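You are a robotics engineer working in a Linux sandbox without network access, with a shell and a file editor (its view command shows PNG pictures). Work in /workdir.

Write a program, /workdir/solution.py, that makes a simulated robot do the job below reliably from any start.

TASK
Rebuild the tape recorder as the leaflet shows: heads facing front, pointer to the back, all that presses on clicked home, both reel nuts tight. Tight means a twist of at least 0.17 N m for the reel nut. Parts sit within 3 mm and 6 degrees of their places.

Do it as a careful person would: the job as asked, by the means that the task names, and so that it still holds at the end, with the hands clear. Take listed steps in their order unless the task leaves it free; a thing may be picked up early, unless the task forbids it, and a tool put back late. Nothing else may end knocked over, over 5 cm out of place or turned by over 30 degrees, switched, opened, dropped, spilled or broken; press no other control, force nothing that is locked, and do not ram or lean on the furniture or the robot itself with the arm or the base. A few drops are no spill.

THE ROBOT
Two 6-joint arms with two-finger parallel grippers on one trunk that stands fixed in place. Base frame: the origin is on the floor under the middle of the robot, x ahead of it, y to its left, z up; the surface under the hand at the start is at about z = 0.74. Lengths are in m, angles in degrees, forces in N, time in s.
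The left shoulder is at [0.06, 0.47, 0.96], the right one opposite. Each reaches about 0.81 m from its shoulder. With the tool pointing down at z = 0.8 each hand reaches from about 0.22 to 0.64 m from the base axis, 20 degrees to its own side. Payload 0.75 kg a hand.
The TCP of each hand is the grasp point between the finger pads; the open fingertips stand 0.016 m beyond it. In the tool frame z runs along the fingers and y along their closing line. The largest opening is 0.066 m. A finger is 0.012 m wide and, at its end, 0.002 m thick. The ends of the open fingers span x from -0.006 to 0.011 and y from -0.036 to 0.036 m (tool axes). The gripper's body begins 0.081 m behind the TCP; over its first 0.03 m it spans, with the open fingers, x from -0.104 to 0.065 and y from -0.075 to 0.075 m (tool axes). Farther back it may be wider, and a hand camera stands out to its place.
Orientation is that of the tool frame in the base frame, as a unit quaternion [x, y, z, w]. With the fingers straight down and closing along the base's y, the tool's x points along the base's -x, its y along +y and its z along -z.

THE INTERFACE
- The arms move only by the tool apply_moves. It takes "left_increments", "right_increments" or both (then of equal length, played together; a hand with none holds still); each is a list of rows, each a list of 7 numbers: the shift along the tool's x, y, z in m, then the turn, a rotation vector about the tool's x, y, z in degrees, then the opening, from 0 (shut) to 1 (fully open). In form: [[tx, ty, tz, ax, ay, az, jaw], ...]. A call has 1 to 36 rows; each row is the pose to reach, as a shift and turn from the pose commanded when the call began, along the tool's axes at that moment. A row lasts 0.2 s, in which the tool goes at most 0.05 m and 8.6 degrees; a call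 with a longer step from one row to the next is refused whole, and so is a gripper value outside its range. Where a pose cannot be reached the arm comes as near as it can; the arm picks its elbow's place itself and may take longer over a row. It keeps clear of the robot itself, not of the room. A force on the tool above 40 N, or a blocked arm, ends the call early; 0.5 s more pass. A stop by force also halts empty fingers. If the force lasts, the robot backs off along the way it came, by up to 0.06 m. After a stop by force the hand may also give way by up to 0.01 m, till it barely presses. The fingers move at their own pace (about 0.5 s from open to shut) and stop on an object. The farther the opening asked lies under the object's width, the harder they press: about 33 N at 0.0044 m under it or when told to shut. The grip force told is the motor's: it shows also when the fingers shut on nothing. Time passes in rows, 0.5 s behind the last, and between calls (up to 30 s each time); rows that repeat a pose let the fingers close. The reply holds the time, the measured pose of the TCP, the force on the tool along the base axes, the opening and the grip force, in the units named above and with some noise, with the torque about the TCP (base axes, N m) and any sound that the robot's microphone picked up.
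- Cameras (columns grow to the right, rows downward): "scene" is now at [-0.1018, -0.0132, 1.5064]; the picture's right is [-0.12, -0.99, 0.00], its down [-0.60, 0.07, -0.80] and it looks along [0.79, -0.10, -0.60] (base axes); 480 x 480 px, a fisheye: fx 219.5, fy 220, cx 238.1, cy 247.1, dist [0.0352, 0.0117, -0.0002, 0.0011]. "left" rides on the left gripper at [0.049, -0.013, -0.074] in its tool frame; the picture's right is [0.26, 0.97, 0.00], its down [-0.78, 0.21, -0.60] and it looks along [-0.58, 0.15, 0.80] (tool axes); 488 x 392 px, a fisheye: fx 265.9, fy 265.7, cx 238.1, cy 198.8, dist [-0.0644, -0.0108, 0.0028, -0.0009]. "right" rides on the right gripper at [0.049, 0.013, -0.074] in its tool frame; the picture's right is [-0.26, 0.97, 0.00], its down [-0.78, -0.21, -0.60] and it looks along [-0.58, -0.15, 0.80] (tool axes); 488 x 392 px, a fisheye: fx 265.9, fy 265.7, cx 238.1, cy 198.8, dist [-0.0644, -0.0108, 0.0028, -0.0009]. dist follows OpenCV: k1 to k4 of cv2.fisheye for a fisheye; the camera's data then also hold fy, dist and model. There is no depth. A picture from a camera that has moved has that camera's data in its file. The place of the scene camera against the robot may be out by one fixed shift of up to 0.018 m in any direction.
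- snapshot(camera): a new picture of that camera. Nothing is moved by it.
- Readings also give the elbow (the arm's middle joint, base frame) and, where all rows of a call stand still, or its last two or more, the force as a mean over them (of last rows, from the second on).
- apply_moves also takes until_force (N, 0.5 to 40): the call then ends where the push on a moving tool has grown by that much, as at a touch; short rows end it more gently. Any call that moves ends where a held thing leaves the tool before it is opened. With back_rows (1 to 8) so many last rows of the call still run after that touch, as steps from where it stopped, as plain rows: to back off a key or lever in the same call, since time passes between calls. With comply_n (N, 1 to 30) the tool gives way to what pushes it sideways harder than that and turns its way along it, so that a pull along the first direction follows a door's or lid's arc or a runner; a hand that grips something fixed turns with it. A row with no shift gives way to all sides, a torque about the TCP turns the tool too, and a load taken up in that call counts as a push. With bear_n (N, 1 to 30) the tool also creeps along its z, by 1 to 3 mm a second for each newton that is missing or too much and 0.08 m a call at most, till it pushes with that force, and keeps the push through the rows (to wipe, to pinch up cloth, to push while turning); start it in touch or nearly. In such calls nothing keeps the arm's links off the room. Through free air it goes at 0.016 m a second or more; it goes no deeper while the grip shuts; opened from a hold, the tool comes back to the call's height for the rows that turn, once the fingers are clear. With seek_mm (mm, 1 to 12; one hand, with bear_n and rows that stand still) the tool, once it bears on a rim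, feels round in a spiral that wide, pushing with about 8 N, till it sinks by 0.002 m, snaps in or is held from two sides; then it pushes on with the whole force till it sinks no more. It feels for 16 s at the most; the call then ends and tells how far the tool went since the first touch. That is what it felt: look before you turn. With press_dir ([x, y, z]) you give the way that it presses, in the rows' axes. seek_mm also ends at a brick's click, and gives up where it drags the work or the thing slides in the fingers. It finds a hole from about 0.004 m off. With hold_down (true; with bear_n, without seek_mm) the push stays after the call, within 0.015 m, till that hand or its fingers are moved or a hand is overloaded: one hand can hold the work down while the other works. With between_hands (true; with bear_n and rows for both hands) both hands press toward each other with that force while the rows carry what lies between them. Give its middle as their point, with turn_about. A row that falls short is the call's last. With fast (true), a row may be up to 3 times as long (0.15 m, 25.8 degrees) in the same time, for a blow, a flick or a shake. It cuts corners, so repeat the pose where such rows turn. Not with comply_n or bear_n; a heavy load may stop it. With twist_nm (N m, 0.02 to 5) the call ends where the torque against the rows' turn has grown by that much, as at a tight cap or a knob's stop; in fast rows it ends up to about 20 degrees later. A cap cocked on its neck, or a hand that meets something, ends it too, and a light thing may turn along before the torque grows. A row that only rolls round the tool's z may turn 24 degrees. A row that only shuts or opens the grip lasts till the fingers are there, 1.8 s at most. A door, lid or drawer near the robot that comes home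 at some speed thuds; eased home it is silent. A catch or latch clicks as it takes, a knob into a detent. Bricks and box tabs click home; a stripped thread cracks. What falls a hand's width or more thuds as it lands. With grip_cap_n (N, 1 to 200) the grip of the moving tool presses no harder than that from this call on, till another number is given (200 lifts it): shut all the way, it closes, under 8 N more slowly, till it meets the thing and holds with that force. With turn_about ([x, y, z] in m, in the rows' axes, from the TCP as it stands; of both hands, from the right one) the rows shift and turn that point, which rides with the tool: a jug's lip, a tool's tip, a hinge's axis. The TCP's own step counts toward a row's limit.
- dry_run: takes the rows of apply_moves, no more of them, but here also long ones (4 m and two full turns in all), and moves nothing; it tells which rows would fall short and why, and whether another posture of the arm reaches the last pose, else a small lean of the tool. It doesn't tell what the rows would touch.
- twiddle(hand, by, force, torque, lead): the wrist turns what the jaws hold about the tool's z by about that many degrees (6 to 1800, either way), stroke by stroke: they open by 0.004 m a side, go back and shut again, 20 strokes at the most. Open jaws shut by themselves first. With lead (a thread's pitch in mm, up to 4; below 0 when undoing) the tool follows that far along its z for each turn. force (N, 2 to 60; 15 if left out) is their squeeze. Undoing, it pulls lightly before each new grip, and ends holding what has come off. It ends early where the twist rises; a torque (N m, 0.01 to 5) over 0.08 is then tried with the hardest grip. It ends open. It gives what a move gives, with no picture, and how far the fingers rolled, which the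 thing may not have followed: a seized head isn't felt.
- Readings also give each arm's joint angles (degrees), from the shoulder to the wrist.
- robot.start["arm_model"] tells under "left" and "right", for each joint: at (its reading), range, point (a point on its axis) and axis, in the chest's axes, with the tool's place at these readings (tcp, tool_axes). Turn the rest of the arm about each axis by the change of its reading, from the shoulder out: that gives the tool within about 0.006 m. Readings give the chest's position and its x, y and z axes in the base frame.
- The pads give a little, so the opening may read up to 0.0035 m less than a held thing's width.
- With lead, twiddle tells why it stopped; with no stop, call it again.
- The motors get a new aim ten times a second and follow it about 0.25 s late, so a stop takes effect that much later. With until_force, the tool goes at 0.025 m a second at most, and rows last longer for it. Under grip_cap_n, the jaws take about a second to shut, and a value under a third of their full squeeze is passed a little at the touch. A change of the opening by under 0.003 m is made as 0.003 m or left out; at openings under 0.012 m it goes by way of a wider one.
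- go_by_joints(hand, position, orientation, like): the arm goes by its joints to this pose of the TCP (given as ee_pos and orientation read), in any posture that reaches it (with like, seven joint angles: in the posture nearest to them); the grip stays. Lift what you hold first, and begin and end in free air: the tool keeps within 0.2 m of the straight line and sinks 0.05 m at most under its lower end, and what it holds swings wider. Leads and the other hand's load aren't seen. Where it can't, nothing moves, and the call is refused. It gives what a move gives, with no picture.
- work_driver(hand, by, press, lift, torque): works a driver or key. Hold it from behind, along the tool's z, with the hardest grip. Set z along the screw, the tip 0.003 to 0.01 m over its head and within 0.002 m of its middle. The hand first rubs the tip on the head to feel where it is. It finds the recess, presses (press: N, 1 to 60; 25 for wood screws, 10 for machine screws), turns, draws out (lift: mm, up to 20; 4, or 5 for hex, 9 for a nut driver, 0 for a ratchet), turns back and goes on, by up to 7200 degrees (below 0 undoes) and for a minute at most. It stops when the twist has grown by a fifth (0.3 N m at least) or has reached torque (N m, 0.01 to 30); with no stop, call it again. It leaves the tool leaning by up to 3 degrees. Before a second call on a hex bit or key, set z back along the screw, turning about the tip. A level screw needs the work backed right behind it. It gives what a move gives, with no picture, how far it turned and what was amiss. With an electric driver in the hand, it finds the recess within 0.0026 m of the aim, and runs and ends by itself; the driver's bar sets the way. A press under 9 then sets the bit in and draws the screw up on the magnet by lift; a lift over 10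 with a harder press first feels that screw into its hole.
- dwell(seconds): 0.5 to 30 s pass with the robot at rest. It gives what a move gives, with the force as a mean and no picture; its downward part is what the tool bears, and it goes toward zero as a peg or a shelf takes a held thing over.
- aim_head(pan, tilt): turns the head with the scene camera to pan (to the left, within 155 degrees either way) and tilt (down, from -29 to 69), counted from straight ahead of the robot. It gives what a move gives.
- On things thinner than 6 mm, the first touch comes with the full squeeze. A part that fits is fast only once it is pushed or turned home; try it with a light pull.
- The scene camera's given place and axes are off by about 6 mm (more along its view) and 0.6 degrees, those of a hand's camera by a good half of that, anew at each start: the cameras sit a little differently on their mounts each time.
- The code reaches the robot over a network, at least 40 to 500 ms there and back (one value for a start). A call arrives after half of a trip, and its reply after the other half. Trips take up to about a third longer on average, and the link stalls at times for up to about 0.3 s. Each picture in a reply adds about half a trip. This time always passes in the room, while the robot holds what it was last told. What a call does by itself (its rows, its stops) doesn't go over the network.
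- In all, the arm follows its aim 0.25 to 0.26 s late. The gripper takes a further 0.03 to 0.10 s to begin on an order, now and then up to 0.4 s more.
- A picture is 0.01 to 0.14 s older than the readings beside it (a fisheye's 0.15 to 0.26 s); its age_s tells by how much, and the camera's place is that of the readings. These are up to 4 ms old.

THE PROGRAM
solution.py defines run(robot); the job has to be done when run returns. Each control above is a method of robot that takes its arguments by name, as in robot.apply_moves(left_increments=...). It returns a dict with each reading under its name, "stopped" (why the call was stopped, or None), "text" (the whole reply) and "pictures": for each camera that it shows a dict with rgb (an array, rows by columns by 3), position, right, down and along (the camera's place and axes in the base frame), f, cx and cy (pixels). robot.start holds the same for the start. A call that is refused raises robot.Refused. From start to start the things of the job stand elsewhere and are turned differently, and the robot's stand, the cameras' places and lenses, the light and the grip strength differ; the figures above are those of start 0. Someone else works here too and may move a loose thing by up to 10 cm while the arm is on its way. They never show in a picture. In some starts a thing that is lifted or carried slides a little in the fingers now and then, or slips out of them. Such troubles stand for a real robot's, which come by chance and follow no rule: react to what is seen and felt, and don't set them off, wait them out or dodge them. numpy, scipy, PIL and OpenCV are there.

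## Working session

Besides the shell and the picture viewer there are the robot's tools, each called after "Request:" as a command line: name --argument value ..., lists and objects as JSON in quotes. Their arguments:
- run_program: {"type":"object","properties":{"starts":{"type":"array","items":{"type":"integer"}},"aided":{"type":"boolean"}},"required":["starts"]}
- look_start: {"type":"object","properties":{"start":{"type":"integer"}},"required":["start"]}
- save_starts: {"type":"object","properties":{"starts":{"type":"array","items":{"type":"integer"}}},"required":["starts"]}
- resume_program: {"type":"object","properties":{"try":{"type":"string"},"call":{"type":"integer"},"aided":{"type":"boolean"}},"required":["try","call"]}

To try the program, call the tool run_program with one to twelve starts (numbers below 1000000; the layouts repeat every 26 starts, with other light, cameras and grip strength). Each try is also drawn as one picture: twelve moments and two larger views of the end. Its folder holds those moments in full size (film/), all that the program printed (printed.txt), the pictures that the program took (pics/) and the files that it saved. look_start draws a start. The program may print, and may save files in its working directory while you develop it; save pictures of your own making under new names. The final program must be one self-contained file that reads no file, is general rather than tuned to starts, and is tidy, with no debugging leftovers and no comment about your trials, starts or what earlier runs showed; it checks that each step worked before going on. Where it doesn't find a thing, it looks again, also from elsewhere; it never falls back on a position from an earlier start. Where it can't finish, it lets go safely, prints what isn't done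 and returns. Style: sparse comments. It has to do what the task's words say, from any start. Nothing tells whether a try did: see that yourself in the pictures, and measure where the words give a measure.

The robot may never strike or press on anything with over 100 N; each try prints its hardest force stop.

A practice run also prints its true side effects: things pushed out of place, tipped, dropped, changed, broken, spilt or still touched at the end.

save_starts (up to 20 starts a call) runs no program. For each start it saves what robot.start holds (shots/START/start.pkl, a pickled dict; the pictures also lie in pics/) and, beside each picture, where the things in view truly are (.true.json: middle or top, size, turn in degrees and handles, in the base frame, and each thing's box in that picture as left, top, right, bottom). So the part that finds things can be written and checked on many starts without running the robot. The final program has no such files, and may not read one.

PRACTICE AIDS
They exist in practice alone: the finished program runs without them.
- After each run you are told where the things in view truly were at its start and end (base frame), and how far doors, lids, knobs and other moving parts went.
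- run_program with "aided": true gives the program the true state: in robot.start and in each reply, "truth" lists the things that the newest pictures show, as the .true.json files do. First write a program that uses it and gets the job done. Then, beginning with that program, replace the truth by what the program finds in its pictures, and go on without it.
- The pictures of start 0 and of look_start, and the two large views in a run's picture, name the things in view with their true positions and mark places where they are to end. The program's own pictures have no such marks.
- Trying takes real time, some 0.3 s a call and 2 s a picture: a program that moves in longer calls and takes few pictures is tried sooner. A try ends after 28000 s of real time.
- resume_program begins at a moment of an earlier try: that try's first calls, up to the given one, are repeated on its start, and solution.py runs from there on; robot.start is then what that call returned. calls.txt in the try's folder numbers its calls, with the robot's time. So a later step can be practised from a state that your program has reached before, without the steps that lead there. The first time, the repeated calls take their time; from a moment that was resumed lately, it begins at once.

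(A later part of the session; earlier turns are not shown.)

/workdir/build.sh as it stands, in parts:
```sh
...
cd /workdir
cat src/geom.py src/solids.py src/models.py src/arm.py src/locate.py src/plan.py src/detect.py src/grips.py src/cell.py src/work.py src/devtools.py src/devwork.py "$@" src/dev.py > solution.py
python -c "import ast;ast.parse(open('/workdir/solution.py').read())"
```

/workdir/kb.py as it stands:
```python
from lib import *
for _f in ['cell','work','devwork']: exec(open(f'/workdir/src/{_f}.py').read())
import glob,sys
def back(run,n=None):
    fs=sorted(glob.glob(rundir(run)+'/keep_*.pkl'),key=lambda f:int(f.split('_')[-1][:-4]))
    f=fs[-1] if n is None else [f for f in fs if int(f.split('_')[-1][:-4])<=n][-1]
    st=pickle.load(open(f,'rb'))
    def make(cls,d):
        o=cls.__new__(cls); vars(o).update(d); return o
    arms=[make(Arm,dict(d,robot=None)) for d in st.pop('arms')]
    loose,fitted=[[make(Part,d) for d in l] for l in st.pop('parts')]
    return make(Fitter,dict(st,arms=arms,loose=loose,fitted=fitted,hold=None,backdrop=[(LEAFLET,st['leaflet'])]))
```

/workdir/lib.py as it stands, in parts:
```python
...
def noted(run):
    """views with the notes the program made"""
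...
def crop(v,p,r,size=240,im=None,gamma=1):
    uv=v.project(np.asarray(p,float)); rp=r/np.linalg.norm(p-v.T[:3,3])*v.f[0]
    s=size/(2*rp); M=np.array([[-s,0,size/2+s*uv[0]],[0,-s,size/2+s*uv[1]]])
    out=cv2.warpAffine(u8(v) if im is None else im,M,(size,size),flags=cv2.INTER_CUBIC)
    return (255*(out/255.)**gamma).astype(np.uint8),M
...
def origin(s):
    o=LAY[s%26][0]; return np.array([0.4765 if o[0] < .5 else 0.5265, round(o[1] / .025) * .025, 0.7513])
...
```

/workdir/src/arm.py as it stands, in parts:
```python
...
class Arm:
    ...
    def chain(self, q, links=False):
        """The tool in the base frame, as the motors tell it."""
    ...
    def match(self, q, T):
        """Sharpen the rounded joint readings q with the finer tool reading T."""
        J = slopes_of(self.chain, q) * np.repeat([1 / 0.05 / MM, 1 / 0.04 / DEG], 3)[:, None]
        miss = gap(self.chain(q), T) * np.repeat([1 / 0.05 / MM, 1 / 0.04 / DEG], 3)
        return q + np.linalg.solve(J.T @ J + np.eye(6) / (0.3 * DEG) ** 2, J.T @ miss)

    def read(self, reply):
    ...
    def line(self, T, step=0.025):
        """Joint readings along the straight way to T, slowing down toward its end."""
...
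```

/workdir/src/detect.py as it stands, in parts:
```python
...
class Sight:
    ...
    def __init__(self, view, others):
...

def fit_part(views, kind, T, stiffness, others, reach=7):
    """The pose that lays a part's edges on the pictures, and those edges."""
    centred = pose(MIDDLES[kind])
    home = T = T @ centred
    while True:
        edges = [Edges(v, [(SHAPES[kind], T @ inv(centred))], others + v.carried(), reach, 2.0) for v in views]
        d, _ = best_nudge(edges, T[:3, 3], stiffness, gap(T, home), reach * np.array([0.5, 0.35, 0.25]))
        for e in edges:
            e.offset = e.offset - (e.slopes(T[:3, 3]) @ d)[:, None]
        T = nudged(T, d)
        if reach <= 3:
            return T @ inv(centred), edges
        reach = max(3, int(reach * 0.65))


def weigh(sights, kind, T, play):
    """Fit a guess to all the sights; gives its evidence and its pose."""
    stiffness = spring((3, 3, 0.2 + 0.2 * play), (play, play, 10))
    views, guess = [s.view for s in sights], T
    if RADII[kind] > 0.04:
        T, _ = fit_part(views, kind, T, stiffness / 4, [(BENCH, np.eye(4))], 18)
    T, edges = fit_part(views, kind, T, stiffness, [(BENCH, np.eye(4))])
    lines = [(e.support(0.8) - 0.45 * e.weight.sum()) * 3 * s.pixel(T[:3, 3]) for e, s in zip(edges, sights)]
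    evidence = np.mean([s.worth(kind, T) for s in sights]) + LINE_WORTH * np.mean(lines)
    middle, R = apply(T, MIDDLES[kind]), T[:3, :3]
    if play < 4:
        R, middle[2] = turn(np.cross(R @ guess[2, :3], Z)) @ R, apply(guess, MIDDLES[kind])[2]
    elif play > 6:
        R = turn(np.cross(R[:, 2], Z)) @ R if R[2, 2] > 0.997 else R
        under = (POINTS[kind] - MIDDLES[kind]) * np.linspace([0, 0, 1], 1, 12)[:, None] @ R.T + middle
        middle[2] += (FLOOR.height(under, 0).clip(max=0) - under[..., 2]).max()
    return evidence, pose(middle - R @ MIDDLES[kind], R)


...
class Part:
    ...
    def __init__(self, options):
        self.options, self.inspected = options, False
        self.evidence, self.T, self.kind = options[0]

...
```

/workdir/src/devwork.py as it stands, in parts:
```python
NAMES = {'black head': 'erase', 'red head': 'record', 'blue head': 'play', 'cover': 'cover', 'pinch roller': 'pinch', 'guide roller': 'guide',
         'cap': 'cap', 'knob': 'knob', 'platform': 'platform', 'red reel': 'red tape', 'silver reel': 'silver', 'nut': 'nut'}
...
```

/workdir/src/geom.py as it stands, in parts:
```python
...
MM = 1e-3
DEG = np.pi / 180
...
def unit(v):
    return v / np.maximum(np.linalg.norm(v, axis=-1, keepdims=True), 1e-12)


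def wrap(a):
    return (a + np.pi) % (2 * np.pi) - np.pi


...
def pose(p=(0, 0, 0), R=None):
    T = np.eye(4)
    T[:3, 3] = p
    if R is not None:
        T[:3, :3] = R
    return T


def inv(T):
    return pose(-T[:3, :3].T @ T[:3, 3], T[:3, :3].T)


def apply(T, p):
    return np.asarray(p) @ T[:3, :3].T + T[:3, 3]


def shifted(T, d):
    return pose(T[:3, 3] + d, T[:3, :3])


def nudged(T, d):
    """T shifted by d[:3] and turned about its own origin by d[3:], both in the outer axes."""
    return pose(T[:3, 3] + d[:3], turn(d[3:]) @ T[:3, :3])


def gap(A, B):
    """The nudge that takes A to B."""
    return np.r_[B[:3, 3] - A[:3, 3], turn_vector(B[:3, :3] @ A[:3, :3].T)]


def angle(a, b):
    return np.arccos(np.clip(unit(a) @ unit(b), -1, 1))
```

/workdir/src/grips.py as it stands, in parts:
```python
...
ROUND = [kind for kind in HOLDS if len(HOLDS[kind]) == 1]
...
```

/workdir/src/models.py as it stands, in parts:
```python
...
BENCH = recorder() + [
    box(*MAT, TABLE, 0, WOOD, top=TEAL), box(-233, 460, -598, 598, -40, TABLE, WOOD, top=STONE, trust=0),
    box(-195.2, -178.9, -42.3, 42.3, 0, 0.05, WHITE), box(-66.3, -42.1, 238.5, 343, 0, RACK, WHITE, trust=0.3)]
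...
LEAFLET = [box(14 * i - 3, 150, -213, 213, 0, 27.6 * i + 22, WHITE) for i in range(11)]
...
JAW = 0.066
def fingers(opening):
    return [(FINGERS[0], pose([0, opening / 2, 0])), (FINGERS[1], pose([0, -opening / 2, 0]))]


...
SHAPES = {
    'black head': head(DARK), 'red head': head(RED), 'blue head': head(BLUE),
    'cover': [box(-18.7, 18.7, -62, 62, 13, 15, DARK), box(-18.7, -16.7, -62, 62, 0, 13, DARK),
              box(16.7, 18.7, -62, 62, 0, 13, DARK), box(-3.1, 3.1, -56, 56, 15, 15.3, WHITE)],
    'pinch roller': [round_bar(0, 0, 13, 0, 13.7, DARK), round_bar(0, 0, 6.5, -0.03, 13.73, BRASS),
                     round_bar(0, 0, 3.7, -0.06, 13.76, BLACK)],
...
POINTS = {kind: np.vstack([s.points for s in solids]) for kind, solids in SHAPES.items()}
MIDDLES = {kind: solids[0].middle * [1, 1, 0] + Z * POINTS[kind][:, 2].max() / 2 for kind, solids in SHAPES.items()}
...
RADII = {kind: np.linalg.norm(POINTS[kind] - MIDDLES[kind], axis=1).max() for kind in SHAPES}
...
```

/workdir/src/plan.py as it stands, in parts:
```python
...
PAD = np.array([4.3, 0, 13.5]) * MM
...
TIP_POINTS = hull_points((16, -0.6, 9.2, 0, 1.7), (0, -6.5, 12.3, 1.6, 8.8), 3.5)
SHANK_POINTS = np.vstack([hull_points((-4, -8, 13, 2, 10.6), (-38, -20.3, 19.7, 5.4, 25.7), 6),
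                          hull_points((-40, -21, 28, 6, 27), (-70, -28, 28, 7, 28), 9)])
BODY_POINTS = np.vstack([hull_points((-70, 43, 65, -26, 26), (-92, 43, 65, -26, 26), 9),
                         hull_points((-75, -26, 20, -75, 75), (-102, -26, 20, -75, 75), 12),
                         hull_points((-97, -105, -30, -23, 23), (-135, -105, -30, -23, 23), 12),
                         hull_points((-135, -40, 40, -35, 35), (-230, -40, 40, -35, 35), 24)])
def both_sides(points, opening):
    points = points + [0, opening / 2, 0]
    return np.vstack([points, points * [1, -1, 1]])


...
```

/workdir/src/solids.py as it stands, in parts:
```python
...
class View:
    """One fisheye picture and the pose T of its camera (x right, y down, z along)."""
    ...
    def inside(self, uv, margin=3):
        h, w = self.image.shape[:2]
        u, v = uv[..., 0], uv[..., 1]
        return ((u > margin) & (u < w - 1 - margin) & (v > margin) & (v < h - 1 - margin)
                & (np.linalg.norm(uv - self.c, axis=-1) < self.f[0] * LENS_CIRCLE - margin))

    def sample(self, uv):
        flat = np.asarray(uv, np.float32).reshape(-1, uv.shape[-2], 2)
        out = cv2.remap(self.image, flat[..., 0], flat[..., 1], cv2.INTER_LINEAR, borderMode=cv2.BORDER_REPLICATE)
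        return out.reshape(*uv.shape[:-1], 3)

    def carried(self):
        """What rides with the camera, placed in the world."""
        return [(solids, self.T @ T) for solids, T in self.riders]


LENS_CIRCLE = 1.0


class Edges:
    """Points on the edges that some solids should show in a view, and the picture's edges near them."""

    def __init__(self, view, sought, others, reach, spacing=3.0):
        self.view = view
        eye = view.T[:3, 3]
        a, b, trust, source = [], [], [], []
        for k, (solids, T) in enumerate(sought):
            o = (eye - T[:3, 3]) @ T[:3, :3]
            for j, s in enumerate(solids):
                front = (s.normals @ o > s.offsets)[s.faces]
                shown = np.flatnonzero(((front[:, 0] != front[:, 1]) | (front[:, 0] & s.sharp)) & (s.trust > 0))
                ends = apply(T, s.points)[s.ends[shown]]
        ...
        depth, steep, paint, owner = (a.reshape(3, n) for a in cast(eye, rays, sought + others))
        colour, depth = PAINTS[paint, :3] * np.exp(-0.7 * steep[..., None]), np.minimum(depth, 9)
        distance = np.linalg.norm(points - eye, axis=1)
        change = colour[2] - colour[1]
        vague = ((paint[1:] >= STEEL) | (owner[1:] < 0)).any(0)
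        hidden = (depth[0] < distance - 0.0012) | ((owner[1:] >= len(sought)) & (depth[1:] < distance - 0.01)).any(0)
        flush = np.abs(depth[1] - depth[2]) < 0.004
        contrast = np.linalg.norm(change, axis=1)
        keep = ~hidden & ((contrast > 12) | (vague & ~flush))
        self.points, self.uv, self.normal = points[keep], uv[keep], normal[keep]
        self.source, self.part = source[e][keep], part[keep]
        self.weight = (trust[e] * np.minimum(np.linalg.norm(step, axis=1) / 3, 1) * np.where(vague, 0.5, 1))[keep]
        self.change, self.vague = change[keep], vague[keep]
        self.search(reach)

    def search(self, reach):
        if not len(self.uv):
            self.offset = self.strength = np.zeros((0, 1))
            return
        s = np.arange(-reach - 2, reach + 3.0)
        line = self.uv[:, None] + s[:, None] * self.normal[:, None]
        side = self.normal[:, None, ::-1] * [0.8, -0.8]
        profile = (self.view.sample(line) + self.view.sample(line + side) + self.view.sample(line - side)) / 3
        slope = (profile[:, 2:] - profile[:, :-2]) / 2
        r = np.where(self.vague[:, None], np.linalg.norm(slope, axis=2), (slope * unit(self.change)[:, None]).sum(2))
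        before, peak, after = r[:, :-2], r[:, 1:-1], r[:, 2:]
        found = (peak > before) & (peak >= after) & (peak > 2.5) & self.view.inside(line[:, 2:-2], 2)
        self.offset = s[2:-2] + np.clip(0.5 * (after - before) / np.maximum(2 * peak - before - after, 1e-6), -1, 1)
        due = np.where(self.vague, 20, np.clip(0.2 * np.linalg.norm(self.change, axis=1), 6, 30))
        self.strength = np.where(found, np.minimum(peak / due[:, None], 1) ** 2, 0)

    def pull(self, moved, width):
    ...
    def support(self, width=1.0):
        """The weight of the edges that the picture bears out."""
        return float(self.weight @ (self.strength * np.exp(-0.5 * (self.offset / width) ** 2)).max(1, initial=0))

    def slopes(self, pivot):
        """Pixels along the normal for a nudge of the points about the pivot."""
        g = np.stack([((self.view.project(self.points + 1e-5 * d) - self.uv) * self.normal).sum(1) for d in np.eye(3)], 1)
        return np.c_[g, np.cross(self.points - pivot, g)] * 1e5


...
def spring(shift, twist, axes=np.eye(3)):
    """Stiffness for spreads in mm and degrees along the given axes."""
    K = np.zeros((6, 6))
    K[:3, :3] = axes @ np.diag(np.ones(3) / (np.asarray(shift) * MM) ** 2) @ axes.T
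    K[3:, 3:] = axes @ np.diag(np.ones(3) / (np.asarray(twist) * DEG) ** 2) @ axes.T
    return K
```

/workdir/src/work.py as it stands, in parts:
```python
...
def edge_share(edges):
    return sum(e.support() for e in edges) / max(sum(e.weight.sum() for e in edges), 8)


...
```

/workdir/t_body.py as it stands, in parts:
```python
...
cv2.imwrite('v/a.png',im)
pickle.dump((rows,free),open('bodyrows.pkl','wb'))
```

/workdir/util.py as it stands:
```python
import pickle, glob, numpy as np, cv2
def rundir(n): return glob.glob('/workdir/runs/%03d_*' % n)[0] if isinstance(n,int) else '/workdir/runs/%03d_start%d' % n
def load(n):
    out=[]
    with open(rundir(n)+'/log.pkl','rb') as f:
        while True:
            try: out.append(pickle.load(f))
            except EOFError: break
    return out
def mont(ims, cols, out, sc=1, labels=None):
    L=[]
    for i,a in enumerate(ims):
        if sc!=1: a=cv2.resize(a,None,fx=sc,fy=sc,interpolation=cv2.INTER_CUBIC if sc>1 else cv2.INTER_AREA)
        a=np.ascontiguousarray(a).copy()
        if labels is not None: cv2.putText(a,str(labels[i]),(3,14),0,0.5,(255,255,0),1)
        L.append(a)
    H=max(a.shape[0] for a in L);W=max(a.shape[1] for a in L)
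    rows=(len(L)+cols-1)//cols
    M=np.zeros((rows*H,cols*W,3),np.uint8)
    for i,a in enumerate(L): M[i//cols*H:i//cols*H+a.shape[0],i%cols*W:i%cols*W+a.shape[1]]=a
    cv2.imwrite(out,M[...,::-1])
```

View /workdir/v/a.png

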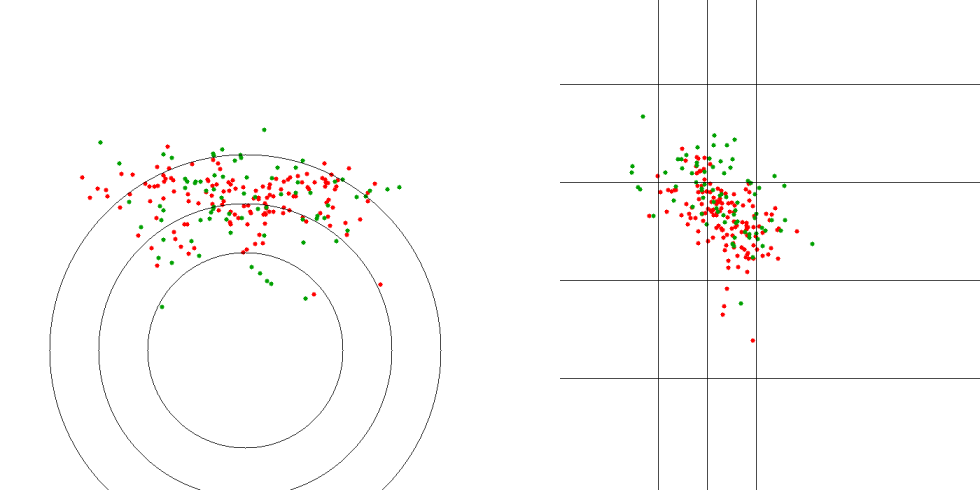

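```bash
cd /workdir; cat > t1.py <<'E'
from kb import *
rows,free=pickle.load(open('bodyrows.pkl','rb'))
c=back((10,54)); A={a.name:a for a in c.arms}
BP=np.vstack([BODY_POINTS[BODY_POINTS[:,2]>-.136],both_sides(SHANK_POINTS,JAW),both_sides(TIP_POINTS,JAW)])[::2]
sets={'all':BP,'axis':np.outer(np.linspace(-.2,0,21),Z),'axis2':np.outer(np.linspace(-.2,-.07,14),Z),'body':BODY_POINTS[::2],'nocam':BP[(BP[:,0]>-.035)&(BP[:,0]<.04)]}
TB=np.array([A[n].chain((p+q)/2) for n,p,q in rows]); TF=np.array([A[n].chain(q) for n,q in free])
for name,P in sets.items():
    PB=P@np.swapaxes(TB[:,:3,:3],1,2)+TB[:,None,:3,3]; PF=P@np.swapaxes(TF[:,:3,:3],1,2)+TF[:,None,:3,3]
    def dist(Q,x):
        d=np.stack([Q[...,0]-x[0],np.abs(Q[...,1])-x[1],Q[...,2]-x[2],x[3]-Q[...,2]],-1)
        return (np.linalg.norm(d.clip(0),axis=-1)+np.minimum(d.max(-1),0)).min(1)
    def res(x): return np.r_[dist(PB,x)-x[4],np.minimum(dist(PF,x)-x[4],0)]/MM
    best=min((optimize.least_squares(res,[x0,y0,z0,.5,m],loss='soft_l1',f_scale=3,x_scale=.01,max_nfev=40) for x0 in (.08,.14) for y0 in (.15,.5) for z0 in (.8,.92) for m in (.01,.05)),key=lambda r:r.cost)
    r=res(best.x); print(name,best.x/MM,'cost %.0f'%best.cost,np.percentile(r[:len(PB)],[0,5,25,50,75,95,100]),r[len(PB):].min())
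E
timeout 280 python t1.py
```

```text
all [197.72 248.04 860.68 500.   -23.65] cost 938 [-8.11 -6.38 -2.24  0.15  2.25 11.1  27.13] -7.690464844408228
axis [596.49 731.52 966.21 777.63 -92.68] cost 123 [-1.52 -1.34 -0.63  0.22  0.98  2.22 10.1 ] -1.5203743090670545
axis2 [408.74 764.78 801.61 989.57 133.  ] cost 30 [-0.1  -0.09 -0.08 -0.06 -0.03  0.56  8.19] -0.09516007281351602
body [  245.2    167.16 -2382.2   4190.91  4647.89] cost 0 [-0. -0. -0. -0.  0.  0.  0.] -0.00036905422451383174
nocam [387.11 653.48 851.36 850.95   0.04] cost 80 [-0.25 -0.24 -0.21 -0.16  0.04  1.21 14.61] -0.24443499740465016
```

```bash
cd /workdir; cat > t1.py <<'E'
from kb import *
rows,free=pickle.load(open('bodyrows.pkl','rb'))
c=back((10,54)); A={a.name:a for a in c.arms}
BP=np.vstack([BODY_POINTS[BODY_POINTS[:,2]>-.136],both_sides(SHANK_POINTS,JAW),both_sides(TIP_POINTS,JAW)])[::3]
sets={'all':BP,'axis':np.outer(np.linspace(-.2,0,21),Z),'axis2':np.outer(np.linspace(-.2,-.07,14),Z),'body':BODY_POINTS[::3],'nocam':BP[(BP[:,0]>-.035)&(BP[:,0]<.04)]}
TB=np.array([A[n].chain((p+q)/2) for n,p,q in rows]); TF=np.array([A[n].chain(q) for n,q in free])
for name,P in sets.items():
    PB=P@np.swapaxes(TB[:,:3,:3],1,2)+TB[:,None,:3,3]; PF=P@np.swapaxes(TF[:,:3,:3],1,2)+TF[:,None,:3,3]
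    def dist(Q,x):
        d=np.stack([Q[...,0]-x[0],np.abs(Q[...,1])-x[1],Q[...,2]-x[2]],-1)
        return (np.linalg.norm(d.clip(0),axis=-1)+np.minimum(d.max(-1),0)).min(1)
    def res(x): return np.r_[dist(PB,x)-x[3],np.minimum(dist(PF,x)-x[3],0)]/MM
    best=min((optimize.least_squares(res,[x0,y0,z0,m],bounds=([-.1,.02,.6,0],[.25,.6,1.1,.15]),loss='soft_l1',f_scale=3,x_scale=.01,max_nfev=30) for x0 in (.08,.14) for y0 in (.15,.5) for z0 in (.8,.92) for m in (.02,)),key=lambda r:r.cost)
    r=res(best.x); print(name,best.x/MM,'cost %.0f'%best.cost,np.percentile(r[:len(PB)],[0,5,25,50,75,95,100]),r[len(PB):].min())
E
timeout 280 python t1.py
```

```text
all [174.77 181.52 836.73   0.  ] cost 1356 [-10.95  -7.74  -3.63  -0.02   3.34  15.49  33.84] -10.947051158548188
axis [225.35 423.72 872.11   0.05] cost 5789 [-23.28 -17.78  -7.91   1.28  15.06  44.09  62.53] -23.364881629567996
axis2 [226.95 196.6  885.64   0.  ] cost 5008 [-26.47 -21.79  -8.03  -0.32  14.25  33.26  50.21] -24.288454534904595
body [170.46 179.26 847.79   0.  ] cost 3079 [-19.19 -12.89  -5.95   0.57   6.41  31.09  54.15] -13.961715900082883
nocam [181.57 433.02 851.78   0.  ] cost 5369 [-15.32 -11.81  -7.76  -0.66  17.27  49.47  70.33] -11.53062464870277
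```

```bash
cd /workdir; cat > t1.py <<'E'
from kb import *
rows,free=pickle.load(open('bodyrows.pkl','rb'))
c=back((10,54)); A={a.name:a for a in c.arms}
P=np.vstack([BODY_POINTS,both_sides(SHANK_POINTS,JAW),both_sides(TIP_POINTS,JAW)])
TB=np.array([A[n].chain(q) for n,p,q in rows]); TF=np.array([A[n].chain(q) for n,q in free]+[A[n].chain(p) for n,p,q in rows])
PB=P@np.swapaxes(TB[:,:3,:3],1,2)+TB[:,None,:3,3]; PF=P@np.swapaxes(TF[:,:3,:3],1,2)+TF[:,None,:3,3]
im=np.full((600,1300,3),255,np.uint8)
F=PF.reshape(-1,3)
for p in F[(np.abs(F[:,1])<.15)][::3]: im[int(np.clip(450-(p[2]-.8)*2000,0,599)),int(np.clip(p[0]*2000-100,0,499))]=(0,160,0)
for p in F[(F[:,2]<.83)]: im[int(np.clip(590-(p[0]-.08)*2000,0,599)),int(np.clip(900-p[1]*1300,500,1299))]=(0,160,0)
for x in (.1,.15,.2): cv2.line(im,(int(x*2000-100),0),(int(x*2000-100),600),(0,0,0)); cv2.line(im,(500,int(590-(x-.08)*2000)),(1300,int(590-(x-.08)*2000)),(0,0,0))
for z in (.75,.8,.85,.9): cv2.line(im,(0,int(450-(z-.8)*2000)),(500,int(450-(z-.8)*2000)),(0,0,0))
for y in (-.2,-.1,0,.1,.2): cv2.line(im,(int(900-y*1300),0),(int(900-y*1300),600),(0,0,0))
x=[.175,.4,.837]
def dist(Q,x):
    d=np.stack([Q[...,0]-x[0],np.abs(Q[...,1])-x[1],Q[...,2]-x[2]],-1)
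    return (np.linalg.norm(d.clip(0),axis=-1)+np.minimum(d.max(-1),0))
D=dist(PB,x)
for i in range(len(PB)):
    p=PB[i,D[i].argmin()]
    cv2.circle(im,(int(p[0]*2000-100),int(450-(p[2]-.8)*2000)),3,(0,0,255),-1); cv2.circle(im,(int(900-p[1]*1300),int(590-(p[0]-.08)*2000)),3,(0,0,255),-1)
for i in np.argsort(-D.min(1))[:8]: print(D[i].min()/MM,PB[i,D[i].argmin()]/MM,P[D[i].argmin()]/MM,rows[i][0],rows[i][2]/DEG)
cv2.imwrite('v/a.png',im)
E
timeout 280 python t1.py
```

```text
30.148146506559073 [198.41  52.36 856.  ] [-16.2   53.67 -26.67] left [ 73.65  18.42 113.56 -23.51  43.7  -92.83]
22.319812964192714 [ 192.45 -101.4   850.92] [-14.15 -51.15 -21.  ] right [ 76.4   11.65 126.36 -37.41  39.89 -78.36]
6.78539280196534 [181.33  86.74 839.45] [-105.  -23. -116.] left [ 70.57  30.01 105.8  -56.98  59.68 -46.21]
6.558411589348795 [181.08  51.89 839.45] [-105.  -23. -116.] left [ 73.22  31.11 103.67 -79.4   44.48 -39.07]
6.522256307440913 [176.99 -78.98 843.21] [-105.   -23.  -125.5] left [ 75.    60.25  46.68 -43.32  69.84 -80.23]
5.8390091814374605 [176.76 183.32 842.57] [-105.  -23. -116.] left [  70.46   15.13  133.93 -102.06   49.17  -18.12]
4.5485901070124735 [172.9  -54.86 841.55] [-105.    23.  -125.5] right [ 71.87  33.98  99.17 -60.56  52.04 -51.51]
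3.46954647871453 [178.47 157.31 834.6 ] [-24.5 -60.5 -55. ] left [ 73.59  26.23 111.34 -25.83  42.45 -76.32]
```

View /workdir/v/a.png

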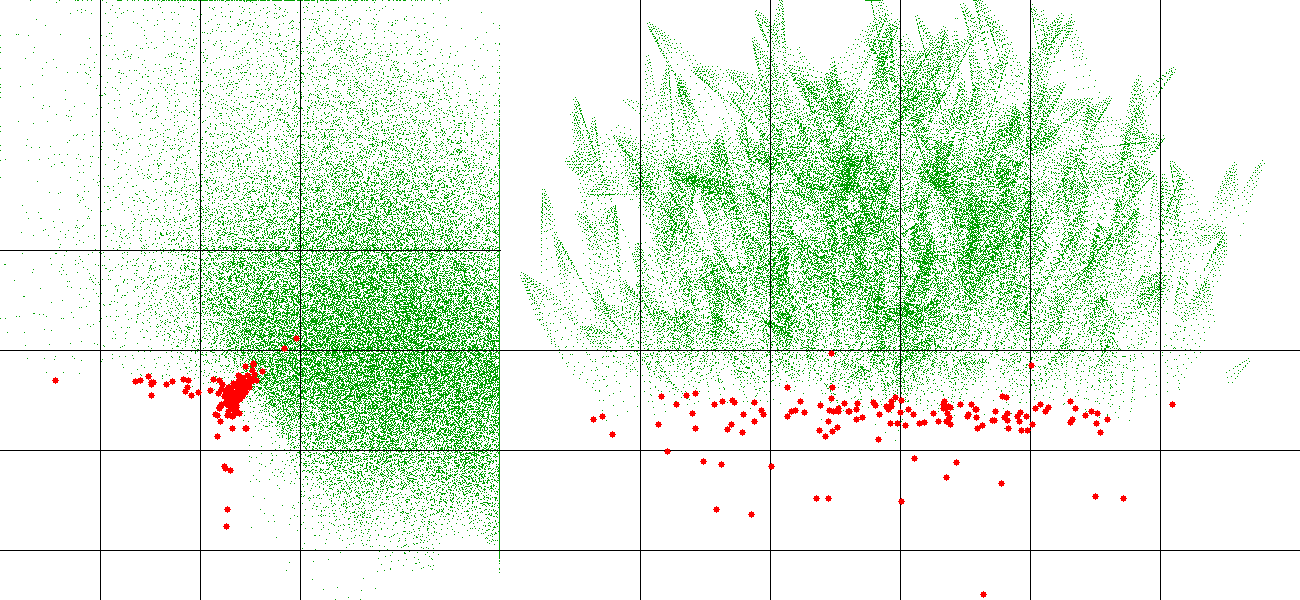

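```bash
cd /workdir; cat > ds.py <<'E'
"""dataset of close views (pre-grasp, held, seated) with truth"""
from kb import *
def centre(kind): P=POINTS[kind]; return (P.min(0)+P.max(0))/2
def true_of(v,kind,T,s):
    c=apply(T,centre(kind)); th=[t for t in v.truth or [] if NAMES[kind] in t['name']]
    if not th: return None
    t=min(th,key=lambda t:np.linalg.norm(np.array(t['centre'])-origin(s)-c))
    return np.array(t['centre'])-origin(s),wrap((t['yaw']+90)*DEG),t['tilt']
def collect(runs):
    D=[]
    for run in runs:
        s=run[1]; txt=open(rundir(run)+'/out.txt').read().split('\n')
        role={}
        for i,l in enumerate(txt):
            m=re.match(r'(\d+) look',l)
            if m and i+1<len(txt):
                k=re.match(r'\s+sighted .*\] (.*) at \[',txt[i+1].split(' yaw')[0])
                if k: role[int(m.group(1))]=k.group(1)
        first=None
        for v in noted(run):
            if not v.info['support']: continue
            v.image=v.image.round().clip(0,255).astype(np.uint8); del v.read
            if v.info['held']:
                kind,T=v.info['held']; what='held'
            elif v.n in role:
                kind=role[v.n]; p=apply(v.info['tool'],PAD)-Z*.035
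                T=min((T for k,T in v.info['parts'] if k==kind),key=lambda T:np.linalg.norm(T[:3,3]-p)); what='seat' if T[2,3]>.06 and np.abs(T[2,2])>.99 else 'pre'
            else: continue
            others=[(k,t) for k,t in v.info['parts'] if not(k==kind and (t is T or np.allclose(t,T)))]
            D.append(dict(run=run,n=v.n,what=what,kind=kind,T=T,v=v,true=true_of(v,kind,T,s),others=others))
    return D
if __name__=='__main__':
    D=collect([(10,s) for s in (2,11,13,26,28,37,38,52,54,55)]+[(11,54)])
    for d in D: d['v']=vars(d['v']); d['v']['riders']=None; d['v']['truth']=None
    pickle.dump(D,open('ds.pkl','wb'))
    last=None
    for d in D:
        if d['what']=='held' and d['true']:
            tool=d['v']['info']['tool']; p=apply(inv(tool),d['true'][0])/MM; e=(d['true'][0]-apply(d['T'],centre(d['kind'])))@tool[:3,:3]/MM
            new=last is None or last['what']!='held' or last['run']!=d['run']
            if new: print(); print(d['run'][1],d['n'],d['kind'],'err',e.round(1),'t%.0f'%d['true'][2],end=' | '); p0=p
            else: print((p-p0).round(1)[[0,2]],'t%.0f'%d['true'][2],end=' ')
        last=d
E
timeout 500 python ds.py | cut -c1-200
```

```text
2 50 black head err [-0.2 -0.2 -1. ] t0 | [1.9 0.5] t2 
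2 85 red head err [-0.4  0.6 -0.8] t1 | [ 0.  -0.1] t1 [-0.2 -0.5] t4 [-1.2 -1.4] t4 [-0.7 -1.4] t2 
2 153 blue head err [-0.1 -0.   1.2] t2 | [-0.7 -0.7] t2 
2 188 cover err [-0.9  0.5  0.8] t0 | [-1.1  0. ] t2 
2 209 cover err [-0.1 -0.9 -0.1] t0 | [1.1 1. ] t1 [1.3 0.3] t1 
11 47 black head err [-1.  -0.1 -0.3] t90 | [1.  0.2] t90 
11 68 black head err [-0.7 -0.   1.2] t90 | [1.1 0.4] t0 
11 96 red head err [ 1.9 -0.4 -0.1] t90 | [0.7 0.7] t90 
11 119 red head err [-0.8 -0.8  0.3] t90 | [-0.3  0.5] t1 [-0.5  0. ] t2 [-0.2 -0. ] t3 [0.1 0. ] t1 [ 0.8 -1.1] t3 
11 204 blue head err [-1.  -0.1 -0.3] t90 | [ 1.4 -0.5] t90 
11 227 blue head err [ 0.1 -0.1 -0.1] t90 | [-1.   0.4] t1 [-0.9  0. ] t2 [-0.1 -0.4] t3 [ 0.  -0.2] t1 [-0.4 -0.8] t2 
11 311 cover err [-2.1  0.7 -0.5] t1 | [ 1.4 -0.2] t0 
13 49 black head err [ 1.  -0.6 -0.6] t0 | [ 1.  -0.2] t1 
13 79 red head err [1.6 0.1 0.1] t90 | [ 0.1 -1.5] t90 
13 115 blue head err [ 0.1  0.3 -0.8] t1 | [-0.3 -0. ] t2 
13 146 cover err [ 0.3 -0.2  0.1] t0 | [0.8 2.1] t2 [1.  1.8] t1 
26 47 pinch roller err [-1.3 -0.5  0.4] t0 | [1.2 0.2] t0 [1.5 0.4] t1 
26 94 guide roller err [-1.1  0.5  0.1] t0 | [ 0.8 -0.1] t0 
26 124 guide roller err [-1.7  0.7 -0.4] t0 | [1.  0.3] t0 
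26 153 cap err [-0.1  0.9 -1.1] t0 | [0. 0.] t0 
26 185 cap err [-1.2  0.8 -1.7] t0 | [1.9 1.3] t1 
26 219 cap err [-2.2  0.1 -2.3] t2 | [ 0.6 -0.2] t2 [ 0.6 -0.2] t2 [ 1.  -0.4] t5 [ 0.7 -0.4] t5 [ 0.4 -0.2] t5 [ 0.3 -0.5] t4 
26 311 cap err [ 0.2 -0.6 -2.3] t1 | [-0. -0.] t3 [-0.6  0.1] t2 
26 334 cap err [ 0.3 -0.7 -2. ] t3 | [-1.1 -0.3] t2 
26 439 knob err [-0.3  0.4 -0.1] t90 | [0.9 0.9] t90 
26 460 knob err [1.2 0.  0.8] t89 | [-0.  -1.4] t89 
26 480 knob err [ 1.2  0.6 -1.4] t90 | [0.2 1.1] t3 
28 58 pinch roller err [-0.3 -0.6  0.3] t40 | [-0.3  0.9] t2 [0.2 0.8] t2 
28 102 guide roller err [ 0.8  0.4 -0.2] t1 | [-0.7 -0.5] t1 
28 146 guide roller err [ 1.5 -0.6  0.4] t0 | [-0.5  1.8] t1 [-0.5  2. ] t1 
28 191 cap err [ 1.1 -0.5 -3.9] t87 | [-1.4  2.6] t88 [-1.7  2.9] t89 
28 238 cap err [-0.9  0.4  0. ] t0 | [0.4 0.1] t0 
28 265 cap err [ 0.5  0.5 -0.4] t0 | [-1.6  1.4] t0 
28 382 cap err [-0.4  0.3 27.5] t0 | [-26.3  16.3] t0 
28 498 knob err [ 1.6 -0.9 -0.2] t86 | [-1.2  0.8] t86 
28 520 knob err [ 2.4  0.9 -0.3] t86 | [0.2 0.8] t1 
28 539 knob err [-1.  -0.3 -0.3] t0 | [ 0.7 -0.8] t1 
37 51 pinch roller err [-1.9 -0.7 -1. ] t1 | [0.4 0.4] t1 [-0.   0.2] t1 
37 94 guide roller err [ 0.3  0.3 -0.1] t0 | [-0.2  0.5] t1 
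37 160 guide roller err [2.6 0.4 1.1] t0 | [-2.9 -0.6] t0 
37 183 guide roller err [-0.5  0.2  0.5] t0 | 
37 202 cap err [-0.5  0.5 -0.7] t0 | [ 1.6 -0.2] t1 
37 229 cap err [ 0.5  0.5 -0.7] t0 | [1.4 0.5] t1 
37 256 cap err [1.4 0.1 2.4] t5 | [-0.1 -2.3] t5 
37 281 cap err [-1.2  0.3 -1.8] t1 | [0.8 0.5] t0 
37 310 knob err [ 0.5 -0.  -0.3] t0 | [-1.1 -1.1] t2 
38 49 pinch roller err [ 0.8 -2.9 -2. ] t36 | [-2.3  2.6] t2 
38 75 guide roller err [-1.3  0.5 -0.1] t1 | [ 0.6 -0.2] t1 
38 102 guide roller err [-1.4  1.  -1.3] t1 | [-0.1  1.1] t1 
38 130 cap err [0.9 0.5 0. ] t0 | [-0.5 -0.4] t0 
38 157 cap err [ 2.1 -1.5 -2. ] t2 | [ 0.  -0.6] t1 
38 183 cap err [ 3.1 -0.7 -4.9] t176 | [-3.2 -1.5] t89 
38 203 cap err [ 0.8 -0.5 -0.8] t87 | [0. 0.] t2 [-0.2  0.3] t3 
38 253 knob err [ 1.3 -0.4 -3.4] t5 | 
52 50 platform err [ 0.5  0.4 -1. ] t0 | [1.  0.4] t1 
52 95 platform err [-1.  -0.3  0.9] t0 | [ 0.2 -0.1] t1 
52 137 red reel err [-1.1 -0.1  1.2] t0 | [-0.2 -0.5] t0 
52 163 silver reel err [ 1.7 -1.6  1.2] t0 | [0.3 0.4] t1 
54 51 platform err [ 2.5 -3.1 -2.8] t1 | [-1.8  1.6] t1 
54 109 platform err [2.  0.5 0.4] t0 | [-3.8  4.1] t1 
54 153 red reel err [2.3 0.5 1.2] t1 | [0.7 0.7] t1 
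54 185 silver reel err [ 2.  -0.1  1.8] t0 | [-1.1  0.5] t0 
55 50 platform err [-1.6  0.2 -0.9] t0 | [-0.4  0.8] t1 
55 93 platform err [3.  0.5 1.8] t15 | [-0.8  0.3] t1 
55 136 red reel err [-0.4 -0.1  0.6] t1 | [-1.3  0.7] t0 
55 165 silver reel err [0.9 0.6 0.2] t1 | [-0.3 -0.9] t1 
```

```bash
cd /workdir; cat > t_tr.py <<'E'
from ds import *
def dataset():
    D=pickle.load(open('ds.pkl','rb'))
    for d in D:
        v=View.__new__(View); vars(v).update(d['v']); v.image=v.image.astype(np.float32)
        v.riders=[(s,inv(v.info['mount'])@T) for s,T in fingers(v.info['opening'])]; d['v']=v
        d['sur']=[(BENCH,np.eye(4)),(LEAFLET,v.info['leaflet'])]+[(SHAPES[k],T) for k,T in d['others']]
        if d['true']:
            c=apply(d['T'],centre(d['kind'])); d['off']=d['true'][0]-c
    return [d for d in D if d['true']]
def show(d,T,size=200,es=None):
    v=d['v']; k=d['kind']
    im,M=crop(v,apply(T,MIDDLES[k]),min(RADII[k]*1.5+.004,.07),size,gamma=.7)
    e=es or Edges(v,[(SHAPES[k],T)],d['sur']+v.carried(),3,2.0)
    ok=(e.strength*np.exp(-.5*e.offset**2)).max(1,initial=0)
    for q,o in zip((e.uv@M[:,:2].T+M[:,2])[::1+(RADII[k]>.02)],ok[::1+(RADII[k]>.02)]): cv2.circle(im,(int(q[0]+.5),int(q[1]+.5)),1,(0,255,0) if o>.4 else (255,0,255),-1)
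    return im
if __name__=='__main__':
    D=dataset(); import collections
    print(collections.Counter((d['what']) for d in D))
    R=[]
    for d in D:
        if np.linalg.norm(d['off'])>.008: continue
        T,e=fit_part([d['v']],d['kind'],shifted(d['T'],d['off']),spring(.7,1),d['sur'],5)
        R.append((edge_share(e),d,T))
    R.sort(key=lambda r:r[0])
    print(np.percentile([r[0] for r in R],[0,5,10,25,50,75]))
    mont([show(d,T) for s,d,T in R[:36]],6,'v/a.png',1,['%s %d %d %.2f'%(d['what'],d['run'][1],d['n'],s) for s,d,T in R[:36]])
E
timeout 500 python t_tr.py | cut -c1-200
```

```text
Counter({'held': 155, 'seat': 81, 'pre': 77})
[0.   0.22 0.35 0.53 0.67 0.79]
```

View /workdir/v/a.png

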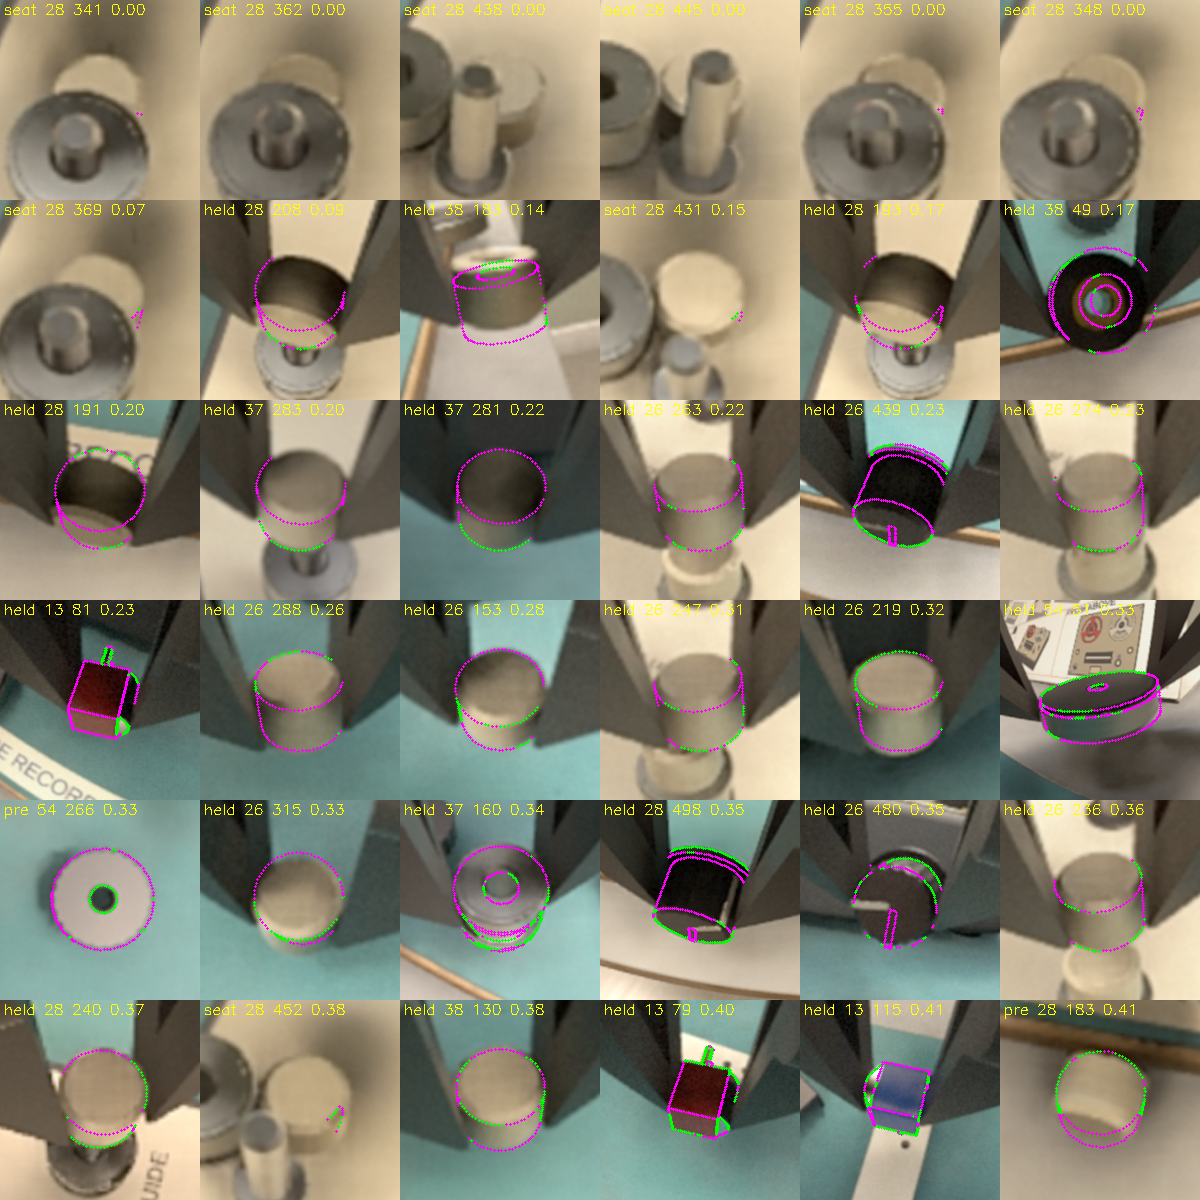

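```bash
cd /workdir; cp -r src src_ctx5; python - <<'E'
import re
p='src/solids.py'; s=open(p).read()
s=s.replace('''    def __init__(self, view, sought, others, reach, spacing=3.0):
        self.view = view''','''    def __init__(self, view, sought, others, reach, spacing=3.0, keen=False):
        self.view, self.keen = view, keen''')
s=s.replace('''        keep = ~hidden & ((contrast > 12) | (vague & ~flush))
''','''        vague |= keen & (contrast < 12)
        keep = ~hidden & ((contrast > 12) | (vague & ~flush))
''')
s=s.replace('''        profile = (self.view.sample(line) + self.view.sample(line + side) + self.view.sample(line - side)) / 3
        slope = (profile[:, 2:] - profile[:, :-2]) / 2
        r = np.where(self.vague[:, None], np.linalg.norm(slope, axis=2), (slope * unit(self.change)[:, None]).sum(2))
        before, peak, after = r[:, :-2], r[:, 1:-1], r[:, 2:]
        found = (peak > before) & (peak >= after) & (peak > 2.5) & self.view.inside(line[:, 2:-2], 2)
        self.offset = s[2:-2] + np.clip(0.5 * (after - before) / np.maximum(2 * peak - before - after, 1e-6), -1, 1)
        due = np.where(self.vague, 20, np.clip(0.2 * np.linalg.norm(self.change, axis=1), 6, 30))
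        self.strength = np.where(found, np.minimum(peak / due[:, None], 1) ** 2, 0)
''','''        left, middle, right = (self.view.sample(line + side * k * (1.5 if self.keen else 1)) for k in (-1, 0, 1))
        profile = (left + middle + right) / 3
        slope = (profile[:, 2:] - profile[:, :-2]) / 2
        signed, size = (slope * unit(self.change)[:, None]).sum(2), np.linalg.norm(slope, axis=2)
        r = size if self.keen else np.where(self.vague[:, None], size, signed)
        before, peak, after = r[:, :-2], r[:, 1:-1], r[:, 2:]
        found = (peak > before) & (peak >= after) & self.view.inside(line[:, 2:-2], 2)
        self.offset = s[2:-2] + np.clip(0.5 * (after - before) / np.maximum(2 * peak - before - after, 1e-6), -1, 1)
        if self.keen:
            # Shade and glare upset the colours: take any edge that runs the right way.
            clear = np.maximum(peak ** 2 - KEEN[0] * ((left - right)[:, 2:-2] ** 2).sum(2) / 2.4 ** 2, 0)
            due = KEEN[1] + KEEN[2] * profile[:, 2:-2].mean(2)
            self.strength = found * clear / (clear + due ** 2) * np.where(self.vague[:, None] | (signed[:, 1:-1] > 0), 1, KEEN[3])
        else:
            due = np.where(self.vague, 20, np.clip(0.2 * np.linalg.norm(self.change, axis=1), 6, 30))
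            self.strength = found * (peak > 2.5) * np.minimum(peak / due[:, None], 1) ** 2
''')
s=s.replace("LENS_CIRCLE = 1.0\n","LENS_CIRCLE = 1.0\nKEEN = [3.0, 2.5, 0.025, 0.7]\n")
open(p,'w').write(s)
p='src/detect.py'; s=open(p).read()
s=s.replace("def fit_part(views, kind, T, stiffness, others, reach=7):","def fit_part(views, kind, T, stiffness, others, reach=7, keen=False, home=None):")
s=s.replace("    home = T = T @ centred\n","    home, T = (T if home is None else home) @ centred, T @ centred\n")
s=s.replace("others + v.carried(), reach, 2.0) for v in views]","others + v.carried(), reach, 2.0, keen) for v in views]")
s=s.replace('''def weigh(sights''','''DRAWS = np.random.default_rng(0).normal(size=(4000, 6)) * np.linspace(0, 3, 4000)[:, None]


def track(view, kind, T, stiffness, others):
    """The pose of a part that is thought to be near T, and the share of its edges that the view bears out."""
    middle, reach = pose(MIDDLES[kind]), 22
    edges = Edges(view, [(SHAPES[kind], T)], others + view.carried(), reach, 2.0, True)
    if edges.weight.sum() < 5:
        return T, 0.0
    nudges = DRAWS @ np.linalg.cholesky(np.linalg.inv(stiffness)).T
    near = np.pad(ndimage.grey_dilation(edges.strength, structure=[[-0.75, -0.2, 0, -0.2, -0.75]]), ((0, 0), (1, 1)))
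    moved = np.clip(nudges @ edges.slopes((T @ middle)[:3, 3]).T + reach + 1.5, 0, 2 * reach + 2).astype(int)
    shares = near[np.arange(len(near)), moved] @ edges.weight / edges.weight.sum()
    unlikely = TR[0] * np.log1p((DRAWS ** 2).sum(1) / 6)
    fits = []
    for _ in range(3):
        k = (shares - unlikely).argmax()
        shares[np.abs(moved - moved[k]).mean(1) < 2] = 0
        guess = nudged(T @ middle, nudges[k]) @ inv(middle)
        found, (e,) = fit_part([view], kind, guess, stiffness * TR[1], others, 4, True, T)
        d = gap(T @ middle, found @ middle)
        share = e.support() / max(e.weight.sum(), 8)
        fits.append((share - TR[0] * np.log1p(d @ stiffness @ d / 6), found, share))
    return max(fits, key=lambda f: f[0])[1:]


TR = [0.06, 1.0]


def weigh(sights''')
open(p,'w').write(s)
E
cat > t_tr2.py <<'E'
from t_tr import *
import lib
D=[d for d in dataset() if np.linalg.norm(d['off'])<.008 and not (d['run'][1]==28 and d['n'] in (191,193,208,183)) and not (d['run'][1]==38 and d['n']==183)]
G=lib.track.__globals__
for a in sys.argv[2:]: exec(a,G)
rng=np.random.default_rng(1); R=[]
t0=time.time()
for d in D[int(sys.argv[1])%2::2] if sys.argv[1] in '01' else D:
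    v,k=d['v'],d['kind']; T0=shifted(d['T'],d['off']); tool=v.info['tool'][:3,:3]
    spin=.02 if k in ROUND and k!='knob' else 2
    if d['what']=='held': K=spring((1.5,.2,1.5),(.5,1.2,.7),tool); e=tool@(rng.normal(size=3)*[2,0,2])*MM
    else: K=spring((1.5,1.5,.2),(.2,.2,spin)); e=rng.normal(size=3)*[2,2,0]*MM
    T,s=track(v,k,shifted(T0,e),K,d['sur'])
    err=apply(T,centre(k))-d['true'][0]
    a=rng.uniform(0,6.28); far=np.array([np.cos(a),np.sin(a),0])*(RADII[k]*.8+.02)
    neg=track(v,k,shifted(T0,far),K,d['sur'])[1] if d['what']=='pre' else np.nan
    R.append((d,T,s,err/MM,neg,angle(T[:3,2],T0[:3,2])/DEG))
print('time each',(time.time()-t0)/len(R))
for w in ('held','pre','seat'):
    Q=[r for r in R if r[0]['what']==w]; E=np.array([r[3] for r in Q])
    print(w,'share',np.percentile([r[2] for r in Q],[0,5,25,50]),'xy err',np.percentile(np.linalg.norm(E[:,:2],axis=1),[50,75,90,97,100]),'z',np.percentile(np.abs(E[:,2]),[50,90,100]),'tilt',np.percentile([r[5] for r in Q],[50,90,100]))
print('neg',np.nanpercentile([r[4] for r in R],[50,75,90,100]))
if sys.argv[1]=='a':
    R.sort(key=lambda r:-max(np.linalg.norm(r[3])/2.5,.42/(r[2]+.01)))
    mont([show(d,T,es=Edges(d['v'],[(SHAPES[d['kind']],T)],d['sur']+d['v'].carried(),3,2.0,True)) for d,T,*_ in R[:30]],6,'v/a.png',1,['%s %d %d %.2f %.1f'%(d['what'][0],d['run'][1],d['n'],s,np.linalg.norm(e)) for d,T,s,e,*_ in R[:30]])
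E
OMP_NUM_THREADS=1 timeout 500 python t_tr2.py a | cut -c1-200
```

```text
time each 0.10802785982795086
held share [0.09 0.43 0.56 0.67] xy err [0.79 1.15 1.53 2.07 4.82] z [0.52 1.83 6.24] tilt [0.68 1.91 4.3 ]
pre share [0.52 0.55 0.65 0.74] xy err [0.79 1.04 1.36 2.56 4.23] z [0.06 0.43 1.11] tilt [0.07 0.53 0.97]
seat share [0.   0.56 0.68 0.73] xy err [0.68 0.93 1.14 1.32 3.59] z [0.05 0.45 0.82] tilt [0.04 0.16 0.31]
neg [0.06 0.11 0.19 0.36]
```

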